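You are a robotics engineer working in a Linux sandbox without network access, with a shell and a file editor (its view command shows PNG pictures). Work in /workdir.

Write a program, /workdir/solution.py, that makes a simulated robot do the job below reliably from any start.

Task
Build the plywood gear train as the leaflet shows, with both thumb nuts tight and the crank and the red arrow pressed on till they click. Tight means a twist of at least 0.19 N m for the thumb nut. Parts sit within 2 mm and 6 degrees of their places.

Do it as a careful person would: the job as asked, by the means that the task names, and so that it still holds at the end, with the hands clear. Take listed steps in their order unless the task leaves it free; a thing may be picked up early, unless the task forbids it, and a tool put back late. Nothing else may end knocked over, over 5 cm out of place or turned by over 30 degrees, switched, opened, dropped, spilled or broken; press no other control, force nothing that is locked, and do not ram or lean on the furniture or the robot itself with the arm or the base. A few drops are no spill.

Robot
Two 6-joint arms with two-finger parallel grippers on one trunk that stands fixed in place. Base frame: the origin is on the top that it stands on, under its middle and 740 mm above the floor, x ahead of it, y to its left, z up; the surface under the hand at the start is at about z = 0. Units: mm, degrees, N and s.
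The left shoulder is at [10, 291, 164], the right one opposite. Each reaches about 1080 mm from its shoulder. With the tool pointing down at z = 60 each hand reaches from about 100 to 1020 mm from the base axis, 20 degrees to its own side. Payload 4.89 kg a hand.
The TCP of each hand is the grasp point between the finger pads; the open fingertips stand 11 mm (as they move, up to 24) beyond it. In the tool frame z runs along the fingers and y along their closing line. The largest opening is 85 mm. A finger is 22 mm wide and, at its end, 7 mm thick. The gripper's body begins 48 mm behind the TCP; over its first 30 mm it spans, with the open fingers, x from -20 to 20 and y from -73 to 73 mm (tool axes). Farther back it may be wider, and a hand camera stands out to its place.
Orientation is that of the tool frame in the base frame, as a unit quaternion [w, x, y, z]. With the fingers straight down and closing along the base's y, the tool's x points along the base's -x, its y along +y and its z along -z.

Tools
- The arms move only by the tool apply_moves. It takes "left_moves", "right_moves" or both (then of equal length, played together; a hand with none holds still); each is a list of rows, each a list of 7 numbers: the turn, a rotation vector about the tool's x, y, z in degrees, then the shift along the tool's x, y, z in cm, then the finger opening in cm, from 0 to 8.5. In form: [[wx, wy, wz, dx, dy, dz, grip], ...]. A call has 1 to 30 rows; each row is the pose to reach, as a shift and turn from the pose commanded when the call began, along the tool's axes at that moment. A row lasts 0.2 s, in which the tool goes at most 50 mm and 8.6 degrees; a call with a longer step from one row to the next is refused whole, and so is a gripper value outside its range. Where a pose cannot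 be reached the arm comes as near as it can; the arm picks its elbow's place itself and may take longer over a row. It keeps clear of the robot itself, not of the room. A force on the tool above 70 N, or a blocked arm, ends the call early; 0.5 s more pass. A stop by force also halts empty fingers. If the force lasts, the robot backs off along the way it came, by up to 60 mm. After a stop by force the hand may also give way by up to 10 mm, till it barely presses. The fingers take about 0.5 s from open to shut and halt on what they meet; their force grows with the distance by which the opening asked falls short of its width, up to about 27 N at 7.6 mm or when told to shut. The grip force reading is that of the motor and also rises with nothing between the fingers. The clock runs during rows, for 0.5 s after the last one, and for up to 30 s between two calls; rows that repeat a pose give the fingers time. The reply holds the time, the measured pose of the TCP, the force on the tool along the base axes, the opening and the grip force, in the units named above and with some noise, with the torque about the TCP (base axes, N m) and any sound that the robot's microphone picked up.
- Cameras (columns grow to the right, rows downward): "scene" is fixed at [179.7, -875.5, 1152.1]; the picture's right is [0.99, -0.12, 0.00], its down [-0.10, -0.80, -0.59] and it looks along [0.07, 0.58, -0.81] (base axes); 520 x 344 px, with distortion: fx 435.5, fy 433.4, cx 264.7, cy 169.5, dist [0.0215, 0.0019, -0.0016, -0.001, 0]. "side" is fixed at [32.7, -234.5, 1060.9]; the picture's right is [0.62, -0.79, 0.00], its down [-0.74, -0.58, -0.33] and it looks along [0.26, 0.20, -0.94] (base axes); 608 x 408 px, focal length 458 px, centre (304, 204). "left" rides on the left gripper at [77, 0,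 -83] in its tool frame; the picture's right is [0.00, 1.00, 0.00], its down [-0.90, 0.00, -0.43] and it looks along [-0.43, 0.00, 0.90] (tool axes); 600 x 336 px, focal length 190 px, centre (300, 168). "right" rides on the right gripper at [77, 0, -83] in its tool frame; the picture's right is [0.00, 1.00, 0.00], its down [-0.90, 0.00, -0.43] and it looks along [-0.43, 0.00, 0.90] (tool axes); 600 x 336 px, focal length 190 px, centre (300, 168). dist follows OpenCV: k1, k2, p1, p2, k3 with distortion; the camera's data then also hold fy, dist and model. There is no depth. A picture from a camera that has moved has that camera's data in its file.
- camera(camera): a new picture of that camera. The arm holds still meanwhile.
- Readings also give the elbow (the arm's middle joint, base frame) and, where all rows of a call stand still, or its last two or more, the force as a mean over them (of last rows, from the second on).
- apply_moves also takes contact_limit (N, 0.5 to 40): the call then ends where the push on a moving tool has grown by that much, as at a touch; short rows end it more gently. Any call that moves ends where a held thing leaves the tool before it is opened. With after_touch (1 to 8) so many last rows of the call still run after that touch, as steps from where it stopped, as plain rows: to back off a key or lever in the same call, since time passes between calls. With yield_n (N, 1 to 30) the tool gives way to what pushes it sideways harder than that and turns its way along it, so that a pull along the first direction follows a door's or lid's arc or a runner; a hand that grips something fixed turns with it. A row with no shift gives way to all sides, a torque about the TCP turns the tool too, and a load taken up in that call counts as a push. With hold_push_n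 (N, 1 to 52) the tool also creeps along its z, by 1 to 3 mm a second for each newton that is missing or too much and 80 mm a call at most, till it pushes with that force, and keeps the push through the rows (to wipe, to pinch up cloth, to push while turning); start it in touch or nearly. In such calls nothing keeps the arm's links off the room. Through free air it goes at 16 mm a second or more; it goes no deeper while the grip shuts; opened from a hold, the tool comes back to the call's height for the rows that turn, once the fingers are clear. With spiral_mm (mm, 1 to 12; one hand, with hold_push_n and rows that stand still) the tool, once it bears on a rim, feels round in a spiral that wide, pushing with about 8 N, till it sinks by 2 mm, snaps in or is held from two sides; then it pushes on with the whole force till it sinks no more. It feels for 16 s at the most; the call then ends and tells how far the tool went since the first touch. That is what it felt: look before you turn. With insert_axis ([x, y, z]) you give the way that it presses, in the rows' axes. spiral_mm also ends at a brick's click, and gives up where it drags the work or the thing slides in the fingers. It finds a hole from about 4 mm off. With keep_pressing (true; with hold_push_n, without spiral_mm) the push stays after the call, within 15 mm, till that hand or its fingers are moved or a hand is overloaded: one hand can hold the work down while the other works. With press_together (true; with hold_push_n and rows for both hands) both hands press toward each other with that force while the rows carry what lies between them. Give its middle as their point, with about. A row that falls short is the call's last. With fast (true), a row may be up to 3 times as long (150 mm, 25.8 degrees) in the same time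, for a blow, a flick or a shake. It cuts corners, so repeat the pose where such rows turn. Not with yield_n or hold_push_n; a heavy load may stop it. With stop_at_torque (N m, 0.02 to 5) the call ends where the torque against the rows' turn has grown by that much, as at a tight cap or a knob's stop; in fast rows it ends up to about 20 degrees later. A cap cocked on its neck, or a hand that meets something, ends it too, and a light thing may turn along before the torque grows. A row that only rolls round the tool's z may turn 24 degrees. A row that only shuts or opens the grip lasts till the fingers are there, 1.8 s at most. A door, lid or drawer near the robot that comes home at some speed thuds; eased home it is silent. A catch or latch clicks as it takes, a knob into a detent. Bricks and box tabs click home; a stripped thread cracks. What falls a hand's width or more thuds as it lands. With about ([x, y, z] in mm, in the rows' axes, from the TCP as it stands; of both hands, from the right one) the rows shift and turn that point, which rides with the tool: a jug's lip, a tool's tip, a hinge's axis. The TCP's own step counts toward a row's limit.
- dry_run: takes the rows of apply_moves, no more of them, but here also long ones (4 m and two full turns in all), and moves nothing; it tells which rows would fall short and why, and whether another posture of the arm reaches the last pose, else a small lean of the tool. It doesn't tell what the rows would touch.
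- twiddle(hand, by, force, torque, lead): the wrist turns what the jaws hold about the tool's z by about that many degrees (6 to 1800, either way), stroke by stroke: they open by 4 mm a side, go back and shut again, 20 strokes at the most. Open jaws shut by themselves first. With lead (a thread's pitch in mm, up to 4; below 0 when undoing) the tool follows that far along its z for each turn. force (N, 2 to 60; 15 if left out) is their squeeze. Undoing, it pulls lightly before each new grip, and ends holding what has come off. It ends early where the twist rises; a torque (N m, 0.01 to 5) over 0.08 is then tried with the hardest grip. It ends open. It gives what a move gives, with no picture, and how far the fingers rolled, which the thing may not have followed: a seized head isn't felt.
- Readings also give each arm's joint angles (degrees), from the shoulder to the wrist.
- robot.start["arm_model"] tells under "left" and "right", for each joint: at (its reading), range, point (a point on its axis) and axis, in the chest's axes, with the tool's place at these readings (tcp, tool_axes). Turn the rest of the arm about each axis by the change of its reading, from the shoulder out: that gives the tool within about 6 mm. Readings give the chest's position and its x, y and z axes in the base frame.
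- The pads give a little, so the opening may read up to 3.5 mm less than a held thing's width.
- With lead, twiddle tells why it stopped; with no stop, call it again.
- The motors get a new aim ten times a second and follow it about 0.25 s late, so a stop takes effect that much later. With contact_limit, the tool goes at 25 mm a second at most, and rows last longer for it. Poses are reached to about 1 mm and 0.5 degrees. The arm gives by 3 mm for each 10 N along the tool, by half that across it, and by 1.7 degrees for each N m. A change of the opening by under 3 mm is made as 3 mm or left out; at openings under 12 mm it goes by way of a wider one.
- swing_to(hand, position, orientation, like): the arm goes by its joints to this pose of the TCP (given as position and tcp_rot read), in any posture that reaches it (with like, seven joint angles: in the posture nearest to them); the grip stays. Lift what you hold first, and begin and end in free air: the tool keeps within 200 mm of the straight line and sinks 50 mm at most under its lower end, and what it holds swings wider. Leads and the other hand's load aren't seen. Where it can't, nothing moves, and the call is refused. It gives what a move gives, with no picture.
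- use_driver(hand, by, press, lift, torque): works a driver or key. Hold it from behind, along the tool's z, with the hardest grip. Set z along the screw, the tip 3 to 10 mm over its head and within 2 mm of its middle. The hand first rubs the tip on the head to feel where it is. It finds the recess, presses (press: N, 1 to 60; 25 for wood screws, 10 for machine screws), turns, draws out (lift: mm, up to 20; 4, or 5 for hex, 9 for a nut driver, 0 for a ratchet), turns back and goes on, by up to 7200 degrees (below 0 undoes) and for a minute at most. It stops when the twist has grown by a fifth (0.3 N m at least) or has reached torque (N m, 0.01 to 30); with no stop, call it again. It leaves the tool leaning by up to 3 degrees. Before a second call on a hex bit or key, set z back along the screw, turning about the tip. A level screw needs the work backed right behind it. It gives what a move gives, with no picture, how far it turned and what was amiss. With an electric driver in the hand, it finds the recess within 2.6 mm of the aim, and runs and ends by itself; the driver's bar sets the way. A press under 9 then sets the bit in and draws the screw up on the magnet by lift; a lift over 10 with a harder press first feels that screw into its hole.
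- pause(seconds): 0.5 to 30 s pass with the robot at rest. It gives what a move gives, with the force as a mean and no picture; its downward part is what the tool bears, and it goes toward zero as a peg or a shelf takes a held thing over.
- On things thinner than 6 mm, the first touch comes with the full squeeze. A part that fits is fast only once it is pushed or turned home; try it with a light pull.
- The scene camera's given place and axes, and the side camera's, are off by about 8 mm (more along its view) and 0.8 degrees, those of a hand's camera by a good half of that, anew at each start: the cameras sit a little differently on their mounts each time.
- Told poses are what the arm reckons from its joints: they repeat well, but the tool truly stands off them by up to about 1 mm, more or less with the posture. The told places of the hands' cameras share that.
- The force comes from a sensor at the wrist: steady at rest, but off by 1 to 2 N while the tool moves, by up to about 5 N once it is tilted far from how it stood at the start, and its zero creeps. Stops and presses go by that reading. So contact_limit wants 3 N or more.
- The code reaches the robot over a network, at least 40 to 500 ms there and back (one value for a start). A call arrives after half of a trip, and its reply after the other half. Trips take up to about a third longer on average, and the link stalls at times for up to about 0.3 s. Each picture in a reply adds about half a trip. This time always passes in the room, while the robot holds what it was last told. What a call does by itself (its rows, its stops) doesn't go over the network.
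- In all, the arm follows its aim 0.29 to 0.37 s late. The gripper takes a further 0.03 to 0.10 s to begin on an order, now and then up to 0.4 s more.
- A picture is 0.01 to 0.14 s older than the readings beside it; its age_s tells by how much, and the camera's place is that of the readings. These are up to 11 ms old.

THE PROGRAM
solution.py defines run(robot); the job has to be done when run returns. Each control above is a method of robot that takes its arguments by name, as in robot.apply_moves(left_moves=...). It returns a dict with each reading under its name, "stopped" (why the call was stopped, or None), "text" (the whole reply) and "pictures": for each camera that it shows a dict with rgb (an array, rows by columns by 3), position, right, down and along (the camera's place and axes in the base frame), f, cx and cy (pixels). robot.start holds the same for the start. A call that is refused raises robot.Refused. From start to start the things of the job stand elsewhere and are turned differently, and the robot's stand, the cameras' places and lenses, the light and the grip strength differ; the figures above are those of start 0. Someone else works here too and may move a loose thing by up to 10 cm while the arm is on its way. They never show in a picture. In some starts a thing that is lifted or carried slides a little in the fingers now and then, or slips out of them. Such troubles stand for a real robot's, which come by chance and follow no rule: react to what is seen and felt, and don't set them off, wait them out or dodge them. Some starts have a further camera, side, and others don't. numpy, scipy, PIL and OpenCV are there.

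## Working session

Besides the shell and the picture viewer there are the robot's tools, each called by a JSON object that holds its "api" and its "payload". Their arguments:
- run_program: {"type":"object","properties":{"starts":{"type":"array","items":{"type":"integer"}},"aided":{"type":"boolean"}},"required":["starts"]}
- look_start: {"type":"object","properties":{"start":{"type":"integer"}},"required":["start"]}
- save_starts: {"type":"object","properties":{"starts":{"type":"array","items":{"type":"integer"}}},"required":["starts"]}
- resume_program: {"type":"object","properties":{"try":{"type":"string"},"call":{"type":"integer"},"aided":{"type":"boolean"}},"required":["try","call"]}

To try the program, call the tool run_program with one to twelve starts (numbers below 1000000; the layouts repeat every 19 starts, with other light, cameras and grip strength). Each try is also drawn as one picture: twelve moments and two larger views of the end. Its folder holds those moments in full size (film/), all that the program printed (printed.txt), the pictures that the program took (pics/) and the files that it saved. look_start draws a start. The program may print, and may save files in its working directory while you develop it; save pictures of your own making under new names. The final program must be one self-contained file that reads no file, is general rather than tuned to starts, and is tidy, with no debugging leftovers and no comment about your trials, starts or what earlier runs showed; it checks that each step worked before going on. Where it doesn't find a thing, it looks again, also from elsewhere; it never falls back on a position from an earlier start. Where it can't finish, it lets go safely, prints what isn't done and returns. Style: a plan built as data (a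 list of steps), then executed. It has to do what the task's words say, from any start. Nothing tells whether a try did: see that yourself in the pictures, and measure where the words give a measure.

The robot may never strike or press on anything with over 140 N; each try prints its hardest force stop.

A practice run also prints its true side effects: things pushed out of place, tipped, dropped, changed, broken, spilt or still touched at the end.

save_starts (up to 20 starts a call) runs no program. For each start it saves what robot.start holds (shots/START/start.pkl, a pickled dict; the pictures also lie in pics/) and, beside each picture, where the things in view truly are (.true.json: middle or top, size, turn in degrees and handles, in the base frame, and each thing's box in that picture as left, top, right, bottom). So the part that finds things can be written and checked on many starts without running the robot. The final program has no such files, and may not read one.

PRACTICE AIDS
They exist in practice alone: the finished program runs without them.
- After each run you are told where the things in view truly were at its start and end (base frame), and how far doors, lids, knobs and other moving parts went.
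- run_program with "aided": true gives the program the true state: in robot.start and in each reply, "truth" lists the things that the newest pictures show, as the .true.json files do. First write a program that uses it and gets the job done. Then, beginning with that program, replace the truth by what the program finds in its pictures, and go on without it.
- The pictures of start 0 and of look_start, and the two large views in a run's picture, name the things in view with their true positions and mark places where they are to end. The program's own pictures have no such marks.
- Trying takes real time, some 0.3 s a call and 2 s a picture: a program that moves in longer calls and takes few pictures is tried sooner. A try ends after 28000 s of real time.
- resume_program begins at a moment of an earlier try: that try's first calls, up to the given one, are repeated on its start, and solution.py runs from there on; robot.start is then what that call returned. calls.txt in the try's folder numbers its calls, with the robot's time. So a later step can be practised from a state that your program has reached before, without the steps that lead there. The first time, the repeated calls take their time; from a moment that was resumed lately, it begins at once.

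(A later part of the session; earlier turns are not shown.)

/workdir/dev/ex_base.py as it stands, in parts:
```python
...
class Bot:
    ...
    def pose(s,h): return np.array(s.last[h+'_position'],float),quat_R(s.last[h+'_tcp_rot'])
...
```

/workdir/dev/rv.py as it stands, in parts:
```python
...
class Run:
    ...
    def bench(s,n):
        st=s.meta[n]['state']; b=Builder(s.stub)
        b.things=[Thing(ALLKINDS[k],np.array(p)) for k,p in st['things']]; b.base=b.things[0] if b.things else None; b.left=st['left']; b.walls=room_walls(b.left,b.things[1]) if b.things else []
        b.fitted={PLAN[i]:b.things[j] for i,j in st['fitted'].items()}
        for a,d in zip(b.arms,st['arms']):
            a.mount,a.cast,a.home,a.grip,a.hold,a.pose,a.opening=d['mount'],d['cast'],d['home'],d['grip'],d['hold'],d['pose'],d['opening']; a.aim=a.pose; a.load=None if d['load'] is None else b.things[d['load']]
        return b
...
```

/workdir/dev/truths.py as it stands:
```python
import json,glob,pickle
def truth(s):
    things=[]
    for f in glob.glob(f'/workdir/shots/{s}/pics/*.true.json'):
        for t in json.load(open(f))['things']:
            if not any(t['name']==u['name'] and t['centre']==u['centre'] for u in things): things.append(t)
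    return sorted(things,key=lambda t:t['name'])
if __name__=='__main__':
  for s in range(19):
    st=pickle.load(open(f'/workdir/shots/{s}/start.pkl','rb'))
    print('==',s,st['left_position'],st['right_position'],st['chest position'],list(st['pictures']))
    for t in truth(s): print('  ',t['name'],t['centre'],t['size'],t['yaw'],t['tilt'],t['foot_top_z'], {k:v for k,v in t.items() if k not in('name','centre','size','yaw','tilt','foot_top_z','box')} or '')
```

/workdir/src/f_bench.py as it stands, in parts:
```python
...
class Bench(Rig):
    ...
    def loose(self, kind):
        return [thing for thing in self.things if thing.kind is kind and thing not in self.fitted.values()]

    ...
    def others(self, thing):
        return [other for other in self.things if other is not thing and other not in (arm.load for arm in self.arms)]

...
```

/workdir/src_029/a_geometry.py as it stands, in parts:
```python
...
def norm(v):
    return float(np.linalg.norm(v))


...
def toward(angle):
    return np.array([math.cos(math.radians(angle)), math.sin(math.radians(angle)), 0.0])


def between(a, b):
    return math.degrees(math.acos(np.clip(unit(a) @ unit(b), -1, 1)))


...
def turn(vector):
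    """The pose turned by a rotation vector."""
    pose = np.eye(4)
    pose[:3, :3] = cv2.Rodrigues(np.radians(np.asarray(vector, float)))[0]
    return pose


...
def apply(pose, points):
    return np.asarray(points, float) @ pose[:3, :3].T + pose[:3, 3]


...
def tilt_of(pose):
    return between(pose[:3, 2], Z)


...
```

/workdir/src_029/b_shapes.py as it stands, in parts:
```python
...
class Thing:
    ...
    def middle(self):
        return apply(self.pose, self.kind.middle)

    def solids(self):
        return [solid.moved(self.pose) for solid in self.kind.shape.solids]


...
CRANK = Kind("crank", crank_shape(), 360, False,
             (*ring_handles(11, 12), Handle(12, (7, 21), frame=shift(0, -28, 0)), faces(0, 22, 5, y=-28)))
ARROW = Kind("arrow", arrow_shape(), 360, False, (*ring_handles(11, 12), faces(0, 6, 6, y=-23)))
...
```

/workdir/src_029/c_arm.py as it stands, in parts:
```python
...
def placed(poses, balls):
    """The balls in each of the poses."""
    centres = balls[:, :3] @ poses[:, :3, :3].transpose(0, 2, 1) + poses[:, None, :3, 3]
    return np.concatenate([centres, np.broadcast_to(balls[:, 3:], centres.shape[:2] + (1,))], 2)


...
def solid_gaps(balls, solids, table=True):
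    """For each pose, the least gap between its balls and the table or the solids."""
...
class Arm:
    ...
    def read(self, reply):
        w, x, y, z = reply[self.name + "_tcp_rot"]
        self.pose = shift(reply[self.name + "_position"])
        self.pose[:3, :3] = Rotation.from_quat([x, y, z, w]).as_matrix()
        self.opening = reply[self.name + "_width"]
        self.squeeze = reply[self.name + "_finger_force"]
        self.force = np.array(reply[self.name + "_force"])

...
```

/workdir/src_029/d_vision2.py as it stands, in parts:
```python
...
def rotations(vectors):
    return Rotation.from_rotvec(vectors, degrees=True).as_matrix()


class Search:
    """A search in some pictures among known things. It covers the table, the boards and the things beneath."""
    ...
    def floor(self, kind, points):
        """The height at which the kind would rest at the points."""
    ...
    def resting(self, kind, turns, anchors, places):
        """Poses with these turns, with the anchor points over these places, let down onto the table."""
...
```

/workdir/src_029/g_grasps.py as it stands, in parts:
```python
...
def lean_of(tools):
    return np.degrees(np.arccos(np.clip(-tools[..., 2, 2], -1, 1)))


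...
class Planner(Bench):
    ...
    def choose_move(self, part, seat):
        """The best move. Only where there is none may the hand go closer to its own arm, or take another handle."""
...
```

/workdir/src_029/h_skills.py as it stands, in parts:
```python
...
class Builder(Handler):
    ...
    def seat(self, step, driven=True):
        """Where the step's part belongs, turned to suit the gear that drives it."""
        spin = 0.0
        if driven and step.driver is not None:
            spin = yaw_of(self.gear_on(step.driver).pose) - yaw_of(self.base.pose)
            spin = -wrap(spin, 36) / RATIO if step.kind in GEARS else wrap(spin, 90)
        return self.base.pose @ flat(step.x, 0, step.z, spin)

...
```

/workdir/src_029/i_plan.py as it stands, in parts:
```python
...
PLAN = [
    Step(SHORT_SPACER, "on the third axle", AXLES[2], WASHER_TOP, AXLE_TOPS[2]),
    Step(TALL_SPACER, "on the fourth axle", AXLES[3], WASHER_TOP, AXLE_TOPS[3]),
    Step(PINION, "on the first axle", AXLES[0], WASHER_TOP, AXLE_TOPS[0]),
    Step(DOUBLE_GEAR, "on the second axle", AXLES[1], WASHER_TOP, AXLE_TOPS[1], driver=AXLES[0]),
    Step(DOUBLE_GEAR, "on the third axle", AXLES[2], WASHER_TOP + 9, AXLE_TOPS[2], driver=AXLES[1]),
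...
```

View /workdir/v/g1.png

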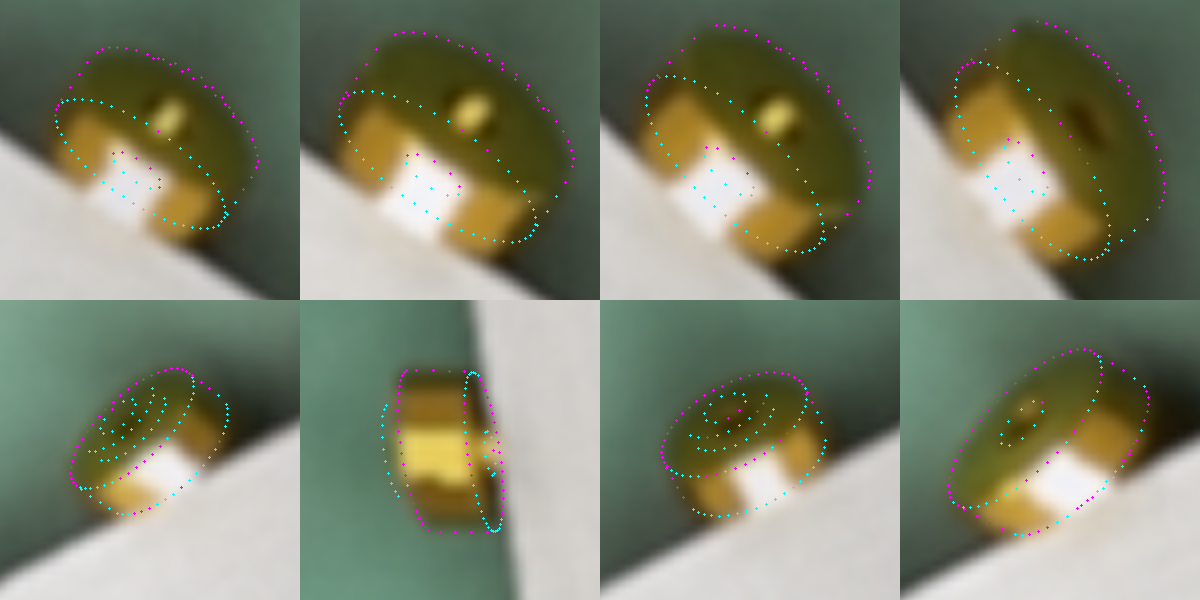

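```bash
cd /workdir/dev && grep -n "FOUND" ../src/*.py; cat fake.py; cat > w1.py <<'EOF'
# closed loop offline: every kind in every resting pose is brought to its seat
exec(open('/workdir/dev/rv.py').read())
import multiprocessing as mp
from scipy.spatial import ConvexHull
np.set_printoptions(precision=0,suppress=True)
def com(kind):
    if kind is CRANK: return np.array([0,-12.5,6.6])
    if kind is ARROW: return np.array([0,-4.2,5.4])
    v=[s.half.prod()*(np.pi/4 if s.round else 1) for s in kind.shape.solids]; return np.average([s.pose[:3,3] for s in kind.shape.solids],0,v)
def settle(kind,R,rng):
    H=kind.hull-com(kind); h=lambda Rs:-(H@Rs.transpose(0,2,1))[...,2].min(1)
    for step in(3,3,1,.3):
        for _ in range(150):
            C=rotations(np.array([step*toward(a) for a in np.arange(0,360,7.5)]))@R; k=h(C).argmin()
            if h(C)[k]>=h(R[None])[0]-1e-4: break
            R=C[k]
    return R
def stances(kind):
    rng=np.random.default_rng(0); out={}
    for R in Rotation.random(60,rng).as_matrix():
        R=settle(kind,R,rng); d=R[2]; t=between(d,Z)
        key=(round((min(t,180-t) if kind.reversible else t)/12),int(np.sign(round(d[0]))) if kind.period==360 else 0,int(np.sign(round(d[1]))) if kind.period==360 else 0)
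        out.setdefault(key,[]).append(R)
    return [(v[0],len(v)) for k,v in sorted(out.items()) if k[0] and len(v)>1]
STEPS=(0,1,2,3,5,6,9,11,12)
def one(job):
    run,i,R,seed=job; rng=np.random.default_rng(seed); r=Run(run); n0=r.d['states'][i]['call']; b=r.bench(min(n for n in r.meta if n>n0)); step=PLAN[i]; kind=step.kind; seat=b.seat(step)
    for a in b.arms: a.pose=a.aim=a.home
    part=min(b.loose(kind),key=lambda t:norm(t.middle-seat[:3,3])); start=part.middle[:2]; S=Search([],b.others(part))
    for _ in range(200):
        p=start+(seat[:2,3]-start)*rng.random()+rng.normal(0,30,2); pose=S.resting(kind,(turn(rng.uniform(0,360)*Z)[:3,:3]@R)[None],kind.middle,p)[0]
        fl=S.floor(kind,apply(pose,kind.hull))
        if np.ptp(fl)==0 and solid_gaps(placed(pose[None],kind.balls),[s for s in b.solids(part) if s.half[0]<100 or s.half[2]>8.5],False)[0]>-0.1: break
    part.pose=pose; txt='%s %s t%.0f at %s: '%(run[9:],kind.name,tilt_of(pose),part.middle); t0=time.time(); ok=False
    for k in range(6):
        try: m=b.choose_move(part,seat)
        except Trouble: txt+='STUCK '; break
        if m.direct: ok=True; break
        low=(apply(m.goal,kind.hull)[:,2]-S.floor(kind,apply(m.goal,kind.hull))).min()
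        part.pose=S.resting(kind,settle(kind,m.goal[:3,:3],rng)[None],kind.middle,apply(m.goal,kind.middle)[:2])[0]
        txt+='(w%.0f l%.0f/%.0f t%.0f h%.0f>%.0f) '%(m.width,lean_of(pose@m.grasp),lean_of(m.goal@m.grasp),tilt_of(m.goal),low,tilt_of(part.pose)); pose=part.pose
        if k>=2 and time.time()-t0>100: break
    return ('ok   ' if ok else 'FAIL ')+txt+'%.0fs'%(time.time()-t0)
if __name__=='__main__':
    jobs=[]; runs=('027_start101','027_start96','027_start111','027_start99'); steps=[int(a) for a in sys.argv[2:]] or STEPS
    for i in steps:
        for R,c in stances(PLAN[i].kind):
            print(PLAN[i].kind.name,'%.0f'%between(R[2],Z),c,end='; ')
            jobs+=[(runs[(k+len(jobs))%4],i,R,k+len(jobs)) for k in range(int(sys.argv[1]))]
    print(flush=True)
    with mp.Pool(2) as P:
        for t in P.imap(one,jobs): print(t,flush=True)
EOF
cd /workdir; export OMP_NUM_THREADS=1 OPENBLAS_NUM_THREADS=1; timeout 570 python dev/w1.py 2
```

```text
../src/f_bench.py:9:FOUND = 0.3         # how sure a find has to be,
../src/f_bench.py:131:            if sure > FOUND:
../src/f_bench.py:169:        if surest > FOUND:
../src/f_bench.py:199:            if sure > FOUND and distance == CLOSE and norm(thing.middle - before) < 30:
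../src/f_bench.py:204:            if sure < FOUND and not swings:
../src/f_bench.py:206:            distance, swing = (CLOSE, 0) if sure > FOUND else (300, swings.pop())
../src/f_bench.py:219:        if not plain and self.spot(thing, views, 40) < 0.8 * FOUND:
../src/f_bench.py:239:            if self.missing(kind) and self.spot(stray, views, 180) > FOUND:
../src/f_bench.py:266:        if sure > FOUND:
# kinematic stand-in for the robot: no pictures, no contacts
import pickle,numpy as np,sys
from scipy.spatial.transform import Rotation as Rot
sys.path.insert(0,'/workdir/dev')
from truths import truth
class Fake:
    class Refused(Exception): pass
    def __init__(s,n):
        s.n=n; s.start=pickle.load(open(f'/workdir/shots/{n}/start.pkl','rb')); s.r=dict(s.start); s.rows=0
    def apply_moves(s,**k):
        for h in('left','right'):
            if h+'_moves' in k:
                rows=np.array(k[h+'_moves']); s.rows+=len(rows); prev=np.zeros(7)
                for r in rows:
                    assert np.linalg.norm(r[3:6]-prev[3:6])<=5.0 and np.degrees((Rot.from_rotvec(prev[:3],degrees=True).inv()*Rot.from_rotvec(r[:3],degrees=True)).magnitude())<=8.6,(r,prev); prev=r
                q=s.r[h+'_tcp_rot']; R=Rot.from_quat([*q[1:],q[0]])
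                s.r[h+'_position']=list(s.r[h+'_position']+R.apply(r[3:6]*10)); q=(R*Rot.from_rotvec(r[:3],degrees=True)).as_quat(); s.r[h+'_tcp_rot']=[q[3],*q[:3]]; s.r[h+'_width']=r[6]*10
        return s.r
    def pause(s,**k): return s.r
    def camera(s,camera):
        h=camera; q=s.r[h+'_tcp_rot']; R=Rot.from_quat([*q[1:],q[0]])
        p=dict(s.start['pictures'][h],position=s.r[h+'_position']+R.apply([77,0,-83]),right=R.apply([0,1,0]),down=R.apply([-.9026,0,-.4305]),along=R.apply([-.4305,0,.9026]))
        return {'pictures':{h:p},'truth':truth(s.n)}
short spacer 90 23; tall spacer 90 45; drive pinion 101 51; double gear 180 28; output gear 118 31; pillar sleeve 90 54; thumb nut 90 11; thumb nut 90 7; thumb nut 180 14; arrow 90 8; arrow 90 5; arrow 90 5; arrow 90 2; arrow 180 15; crank 90 4; crank 90 14; crank 90 2; crank 90 12; crank 164 6; 
FAIL 101 short spacer t90 at [262. 102.  10.]: STUCK 2s
ok   96 short spacer t90 at [295. 272.  26.]: (w20 l15/50 t150 h-0>180) 3s
ok   111 tall spacer t90 at [289. 273.  26.]: (w20 l50/40 t0 h3>0) 1s
ok   99 tall spacer t90 at [287. 372.  26.]: (w20 l50/40 t0 h3>0) 1s
ok   101 drive pinion t101 at [303. 154.  27.]: (w14 l22/66 t15 h0>0) 3s
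ok   96 drive pinion t101 at [467. 331.  11.]: (w14 l31/56 t15 h0>0) 3s
ok   111 double gear t180 at [362. 165.   8.]: (w58 l0/0 t180 h0>180) (w58 l70/50 t60 h-0>0) 8s
ok   99 double gear t180 at [223. 175.   8.]: (w58 l50/63 t68 h0>0) 5s
ok   101 output gear t118 at [454. 144.  17.]: (w14 l38/66 t15 h0>0) 2s
ok   96 output gear t118 at [394. 129.  17.]: (w14 l38/66 t15 h-0>0) 1s
ok   111 pillar sleeve t90 at [290. -23.   9.]: (w18 l30/60 t180 h0>180) 2s
ok   99 pillar sleeve t90 at [455.  -0.   9.]: (w18 l32/60 t180 h0>180) 2s
ok   101 thumb nut t90 at [ 221. -153.   12.]: (w25 l11/66 t15 h3>0) 1s
ok   96 thumb nut t90 at [200. 151.  12.]: (w25 l20/56 t15 h3>0) 1s
ok   111 thumb nut t90 at [176. -13.  12.]: (w25 l23/40 t30 h3>0) 1s
ok   99 thumb nut t90 at [260.  90.  12.]: (w25 l23/55 t15 h3>0) 1s
ok   101 thumb nut t180 at [211. -43.   6.]: (w25 l0/0 t180 h0>180) (w25 l50/40 t90 h3>90) (w25 l20/56 t15 h3>0) 17s
ok   96 thumb nut t180 at [240. -29.   6.]: (w25 l50/40 t90 h3>90) (w25 l30/60 t0 h3>0) 11s
ok   111 arrow t90 at [305. -42.   9.]: (w22 l20/61 t30 h0>0) 1s
ok   99 arrow t90 at [199.   3.   9.]: (w22 l22/37 t45 h0>0) 1s
ok   101 arrow t90 at [ 198. -167.    9.]: (w22 l20/61 t30 h0>0) 0s
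ok   96 arrow t90 at [ 346. -169.   25.]: (w22 l11/57 t45 h0>0) 0s
ok   111 arrow t90 at [ 300. -108.    9.]: (w22 l20/61 t30 h0>0) 0s
ok   99 arrow t90 at [218.  61.   9.]: (w22 l20/61 t30 h0>0) 0s
ok   101 arrow t90 at [ 213. -178.   22.]: (w22 l15/50 t30 h0>0) 1s
ok   96 arrow t90 at [ 302. -398.   22.]: (w6 l1/1 t90 h0>90) (w22 l60/16 t15 h0>0) 3s
ok   111 arrow t180 at [256.  -9.   6.]: (w22 l60/52 t68 h0>90) (w22 l11/57 t45 h0>0) 2s
FAIL 99 arrow t180 at [310.  69.  26.]: STUCK 3s
FAIL 101 crank t90 at [ 321. -369.   25.]: (w12 l2/2 t90 h0>90) (w12 l2/2 t90 h0>90) (w12 l2/2 t90 h0>90) (w12 l2/2 t90 h0>90) (w12 l2/2 t90 h0>90) (w12 l2/2 t90 h0>90) 13s
FAIL 96 crank t90 at [ 292. -276.   25.]: (w12 l2/2 t90 h0>90) (w12 l2/2 t90 h0>90) (w12 l2/2 t90 h0>90) (w12 l2/2 t90 h0>90) (w12 l2/2 t90 h0>90) (w12 l2/2 t90 h0>90) 11s
FAIL 111 crank t90 at [ 310. -228.   25.]: (w12 l2/2 t90 h0>90) (w12 l2/2 t90 h0>90) (w12 l2/2 t90 h0>90) (w12 l2/2 t90 h0>90) (w12 l2/2 t90 h0>90) (w12 l2/2 t90 h0>90) 9s
FAIL 99 crank t90 at [285. -64.  25.]: (w12 l2/2 t90 h0>90) (w12 l2/2 t90 h0>90) (w12 l2/2 t90 h0>90) (w12 l2/2 t90 h0>90) (w12 l2/2 t90 h0>90) (w12 l2/2 t90 h0>90) 9s
ok   101 crank t90 at [ 312. -326.   39.]: 1s
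ok   96 crank t90 at [327. -63.  43.]: (w22 l48/65 t45 h0>0) 0s
FAIL 111 crank t90 at [ 259. -201.   25.]: (w12 l2/2 t90 h0>90) (w12 l2/2 t90 h0>90) (w12 l2/2 t90 h0>90) (w12 l2/2 t90 h0>90) (w12 l2/2 t90 h0>90) (w12 l2/2 t90 h0>90) 9s
FAIL 99 crank t90 at [327.  -2.   9.]: STUCK 1s
ok   101 crank t164 at [ 280. -324.   23.]: (w22 l64/40 t60 h3>0) 1s
FAIL 96 crank t164 at [ 310. -243.   23.]: (w22 l4/4 t164 h0>164) (w22 l4/4 t164 h0>164) (w22 l4/4 t164 h0>164) (w22 l4/4 t164 h0>164) (w22 l4/4 t164 h0>164) (w22 l4/4 t164 h0>164) 48s
```

```bash
cd /workdir && wc -l src/*.py && ls dev | head -100 && ls runs | tail -20
```

```text
   163 src/a_geometry.py
   386 src/b_shapes.py
   177 src/c_arm.py
   230 src/d_vision.py
   195 src/d_vision2.py
   195 src/e_rig.py
   273 src/f_bench.py
   249 src/g_grasps.py
   403 src/h_skills.py
    39 src/i_plan.py
  2310 total
build.py
c1.py
c2.py
c3.py
c4.py
c5.py
c6.py
c7.py
c8.py
c9.py
colours.pkl
crops.py
d1.py
data.py
e1.py
e2.py
e3.py
e30.py
e4.py
e5.py
e6.py
e7.py
ed.py
ex_base.py
f1.py
fake.py
g1.py
k1.py
k2.py
k3.py
k4.py
leaf.py
log.sh
m1.py
m2.py
m3.py
m4.py
mk.py
mounts.pkl
n1.py
p1.py
poses.pkl
q1.py
q10.py
q2.py
q3.py
q4.py
q5.py
q6.py
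q7.py
q8.py
q9.py
r1.py
rv.py
s1.py
s2.py
s3.py
s4.py
shape0.py
spy.py
t1.py
t2.py
t3.py
t4.py
t5.py
truths.py
u1.py
u10.py
u11.py
u12.py
u13.py
u14.py
u15.py
u16.py
u17.py
u18.py
u2.py
u3.py
u4.py
u5.py
u6.py
u7.py
u8.py
u9.py
up.py
v1.py
v2.py
v3.py
v4.py
w1.py
x_drop.py
x_dry.py
x_dry2.py
x_torque.py
027_start98
027_start99
028_start102
028_start104
028_start107
028_start108
028_start118
028_start124
028_start130
028_start132
028_start97
029_start97
030_start104
030_start124
030_start132
030_start135
030_start137
030_start145
030_start146
030_start149
```

```bash
cd /workdir && cat src/g_grasps.py
```

```text
# ----------------------------------------------------------------------------
# Choosing a grasp that serves both where a part lies and where it is to go.
# ----------------------------------------------------------------------------

APPROACH = 90.0     # a hand stops this far before a part, to look
SPARE = 1.4         # the least room for the fingertips
GOOD_GRASP = 1.1    # a part with no grasp of this worth is first set down elsewhere
SLACKS = (16, 8, 5)     # how much wider than a part the fingers are as they come
RELEASE = 10.0      # the fingers open by this much to let go
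DROPS = (0.0, 3.0)  # how far above the table a part may be let go


@functools.cache
def grasps(kind, handle):
    """Tool poses in the kind's frame in which the pads bear on the handle, how well they do, and a number
    that those of one direction share. They are sorted by that number, the best first."""
    tip, (low, high) = tip_reach(handle.width), handle.zone
    axis = np.outer(np.linspace(low, high, 60), Z)
    levels = [(low + high) / 2] if high - low < 24 else np.arange(low + 10, high - 5, 10)
    tools, worth, groups = [], [], []
    for pitch, level, depth, aside in itertools.product(range(-180, 180, 10), levels,
                                                        (1, 2, 3, 4.5, 6, 9, 13), range(-15, 16, 3)):
        tool = pointing_down(level * Z, 90, pitch) @ shift(aside, 0, depth - tip)
        x, _, z = apply(inverse(tool), axis).T
        bearing = ((np.abs(x) < 10.2) & (z < tip - 1.2) & (z > tip - 36)).mean() * (high - low)
        if bearing > 2.5:
            tools.append(tool)
            worth.append(min(bearing, 22) / min(high - low, 22) + depth / 100 - abs(aside) / 40)
            groups.append(pitch)
    found = []
    for closing in handle.closings:
        turned = handle.frame @ turn(closing * Z) @ np.array(tools)
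        free = solid_gaps(placed(turned, hand_balls(handle.width + 4)), kind.shape.solids, table=False) > 0.9
        found.append((turned[free], np.array(worth)[free], np.array(groups)[free] + 360 * closing))
    tools, worth, groups = map(np.concatenate, zip(*found))
    order = np.lexsort((-worth, groups))
    return tools[order], worth[order], groups[order]


def ranks(groups):
    """The place of each of these sorted numbers among its equals."""
    return np.arange(len(groups)) - np.searchsorted(groups, groups)


def settling_turns(kind, tilt):
    """Turns with that tilt from which the kind falls upright when it is let go."""
    volumes = [solid.half.prod() for solid in kind.shape.solids]
    hull = kind.hull - np.average([solid.pose[:3, 3] for solid in kind.shape.solids], 0, volumes)
    turns = []
    for way in range(0, 360 if tilt else 1, 45):
        heights = [-apply(turn(angle * toward(way)), hull)[:, 2].min() for angle in (tilt + 5, tilt + 6)]
        if not tilt or heights[1] > heights[0]:
            turns += [turn(yaw * Z) @ turn(tilt * toward(way)) for yaw in range(0, 360, 30 if tilt else 15)]
    turns += [pose @ turn(180 * X) for pose in turns if kind.reversible]
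    return np.reshape(turns, (-1, 4, 4))[:, :3, :3]


def lean_of(tools):
    return np.degrees(np.arccos(np.clip(-tools[..., 2, 2], -1, 1)))


def backed(tools, distance, upward=False):
    """The tool poses drawn back: straight up, or between that and their own axes."""
    tools = tools.copy()
    tools[..., :3, 3] += distance * (Z if upward else unit(Z - tools[..., :3, 2]))
    return tools


@dataclass
class Picks:
    """Grasps by which an arm can take a part by one handle, coming with the fingers that far open."""
    arm: Arm
    width: float
    opening: float
    grasps: np.ndarray
    worth: np.ndarray


@dataclass
class Move:
    """A way to take a part and a pose to bring it to."""
    arm: Arm
    width: float
    opening: float
    grasp: np.ndarray
    goal: np.ndarray
    worth: float
    direct: bool = False    # whether the goal is the part's seat
    via: np.ndarray = None  # the tool's pose from which it goes straight to the part


class Planner(Bench):
    """Works out how to take parts, and where to set them down between two grasps."""

    def __init__(self, robot):
        super().__init__(robot)
        self.daring = 0     # how much nearer than usual a hand may come to its own arm
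        self.barred = []    # tool poses that the robot has found to be out of reach

    def room(self, arm, tools, shut, opening, solids, own=(), upward=False):
        """How much room the hand has on its way to each pose and as it shuts there; 0 if too little."""
        room = np.where(lean_of(tools) < 72, 6.0, 0)
        stages = [(0, shut, solids)] + [(back, opening, [*solids, *own]) for back in (0, APPROACH, 6, 16, 30, 55)]
        for back, width, obstacles in stages:
            left = np.flatnonzero(room)
            if len(left):
                poses = backed(tools[left], back, upward)
                if width == opening and back in (0, APPROACH, 30):
                    gaps = self.gaps(arm, poses, width, obstacles, daring=self.daring * (back < APPROACH), parked=True)
                else:
                    gaps = solid_gaps(placed(poses, hand_balls(width)), obstacles)
                room[left] = np.where(gaps < SPARE, 0, np.minimum(room[left], gaps + 2.5 * (back == 0)))
        return room

    def picks(self, arm, part, thorough=False):
        """The ways for the arm to take the part as it lies, with the fingers wide open first.
        A thorough search tries every handle, every grasp and a still narrower opening."""
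        solids = near(self.solids(part), part.middle, 450)
        floor = Search([], self.others(part)).floor(None, part.middle[None])[0]
        handles, slacks = (part.kind.handles, SLACKS) if thorough else (part.kind.handles[:1], SLACKS[:2])
        for slack, handle in itertools.product(slacks, handles):
            grasp, worth, groups = grasps(part.kind, handle)
            tools, opening = part.pose @ grasp, handle.width + slack
            tips = tools[:, 2, 3] + tools[:, 2, 2] * tip_reach(handle.width)
            tips -= np.abs(tools[:, 2, :2]) @ (11, handle.width / 2 + 7)
            keep = np.flatnonzero((lean_of(tools) < 72) & (tips > floor + SPARE))
            keep = keep if thorough else keep[np.isin(ranks(groups[keep]), (0, 1, 3, 7))]
            for shunned, unlike in ((self.failed, 0.35), (self.barred, 0.06)):
                for tool in shunned:
                    keep = keep[np.abs(tools[keep] - tool).max(1) @ (1, 1, 1, 0.01) > unlike]
            room = np.zeros(len(tools))
            for some in np.array_split(keep, 1 + len(keep) // 1000):
                room[some] = self.room(arm, tools[some], handle.width, opening, solids, part.solids(), self.on_base(part))
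            keep = np.flatnonzero(room)
            keep = keep[ranks(groups[keep]) < 4]
            if len(keep):
                worth = worth[keep] - (lean_of(tools[keep]) / 60) ** 2 + room[keep] / 10
                yield Picks(arm, handle.width, opening, grasp[keep], worth)

    def best_pair(self, part, picks, goals, worth):
        """The best of the picks and goals that go together, given the worth of each pair; or None."""
        solids, best = self.solids(part), None
        order = np.argsort(-worth, axis=None)[:min(3000, np.isfinite(worth).sum())]
        for first in range(0, len(order), 300):
            i, j = np.unravel_index(order[first:first + 300], worth.shape)
            if best and worth[i[0], j[0]] + 0.6 < best.worth + 0.15:
                break
            room = self.room(picks.arm, goals[j] @ picks.grasps[i], picks.width, picks.width + RELEASE, solids, upward=True)
            total = np.where(room > 0, worth[i, j] + room / 10, -np.inf)
            k = total.argmax()
            if room[k] and (not best or total[k] > best.worth):
                best = Move(picks.arm, picks.width, picks.opening, picks.grasps[i[k]], goals[j[k]], total[k])
        return best

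    def direct_move(self, arm, part, seat):
        """The best way to bring the part to its seat in one grasp, or None."""
        goals = seat @ part.kind.twins
        for picks in self.picks(arm, part):
            tools = goals[None, :, :3, :3] @ picks.grasps[:, None, :3, :3]
            lean, askew = lean_of(tools), np.abs(tools[..., 1] @ seat[:3, 0])
            worth = np.where(lean < 46, picks.worth[:, None] - (lean / 50) ** 2 - 0.4 * askew, -np.inf)
            move = self.best_pair(part, picks, goals, worth)
            if move:
                move.direct = True
                return move
        return None

    def free_spots(self, arm, part):
        """Level places with room for the part, the handiest first."""
        grid = np.dstack(np.meshgrid(np.arange(200.0, 480, 15), arm.side * np.arange(60.0, 520, 15), 0.0)).reshape(-1, 3)
        search = Search([], self.others(part))
        reach = part.kind.radius
        floors = search.floor(part.kind, grid[:, None] + np.column_stack([circle(reach + 12), np.zeros(24)]))
        grid[:, 2] = floors[:, 0]
        standing = [solid for solid in self.solids(part) if solid.pose[2, 3] + solid.half[2] > BOARD_TOP + 0.1
                    or solid.half[0] < 100]
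        room = np.min([solid.distance(grid + 8 * Z) for solid in standing], 0) - reach
        cost = np.linalg.norm((grid - arm.front - 30 * X)[:, :2], axis=1) / 10 - np.minimum(room, 60)
        cost[(np.ptp(floors, axis=1) > 0) | (room < 18)] = np.inf
        spots = []
        for k in np.argsort(cost)[:np.isfinite(cost).sum()]:
            if len(spots) < 5 and all(norm(grid[k] - spot) > 50 for spot in spots):
                spots.append(grid[k])
        return spots

    def setting_down(self, part, options, turn_sets):
        """For each set of turns in order: the best way to set the part down in the open in one of them."""
        kind, search = part.kind, Search([], self.others(part))
        spots = self.free_spots(options[0].arm, part) if options else []
        for turns in turn_sets:
            for drop, picks, spot in itertools.product(DROPS, options, spots if len(turns) else ()):
                tools = turns[None] @ picks.grasps[:, None, :3, :3]
                lean, rolled = lean_of(tools), np.abs(tools[..., 2, 1])
                pairs = np.where((lean < 66) & (rolled < 0.4), picks.worth[:, None] - (lean / 60) ** 2, -np.inf)
                goals = shift(drop * Z) @ search.resting(kind, turns, kind.middle, spot[:2])
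                move = self.best_pair(part, picks, goals, pairs)
                if move:
                    yield move
                    break

    def righting_move(self, part, options):
        """A way to set the part down upright, or so nearly that it settles upright; or None."""
        turn_sets = (settling_turns(part.kind, tilt) for tilt in (0, 15, 30, 45, 60, 68))
        return next(self.setting_down(part, list(options), turn_sets), None)

    def clearing_move(self, part, options):
        """A way to set the part down in the open, as it lies or on its side, so that it can be righted;
        else any way to set it down in the open; or None."""
        lying, first = part.pose, None
        stances = [lying[None], turn(90 * X) @ part.kind.twins][:1 + (not part.kind.period)]
        turn_sets = ((turn(yaw * Z) @ stance)[:, :3, :3] for stance in stances for yaw in range(0, 360, 30))
        for move in self.setting_down(part, list(options), turn_sets):
            part.pose, first = move.goal, first or move
            helps = self.righting_move(part, self.picks(move.arm, part))
            part.pose = lying
            if helps:
                return move
        return first

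    def best_move(self, part, seat):
        """The best way to bring the part to its seat, or else to a place from where it can be; or None."""
        arm, other = self.arms_by_distance(part.middle)
        direct = self.direct_move(arm, part, seat) or self.direct_move(other, part, seat)
        if direct and direct.worth > GOOD_GRASP:
            return direct
        interim = self.righting_move(part, self.picks(arm, part)) or self.righting_move(part, self.picks(other, part))
        if direct and not (interim and interim.worth > direct.worth):
            return direct
        return interim or self.clearing_move(part, self.picks(arm, part))

    def freeing_move(self, part):
        """Any way, by any handle, to get the part out into the open; or None."""
        for arm in self.arms_by_distance(part.middle):
            options = sorted(self.picks(arm, part, True), key=lambda picks: picks.width - picks.opening - 20 * picks.worth.max())
            move = self.righting_move(part, options[:4]) or self.clearing_move(part, options)
            if move:
                return move
        return None

    def choose_move(self, part, seat):
        """The best move. Only where there is none may the hand go closer to its own arm, or take another handle."""
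        for thorough, daring in (*itertools.product([False], (0, 3, 6, 9, 12)), (True, 0), (True, 9)):
            self.daring = daring
            move = self.freeing_move(part) if thorough else self.best_move(part, seat)
            if move:
                return move
        raise Trouble(f"neither hand can take the {part.kind.name} where it lies")
```

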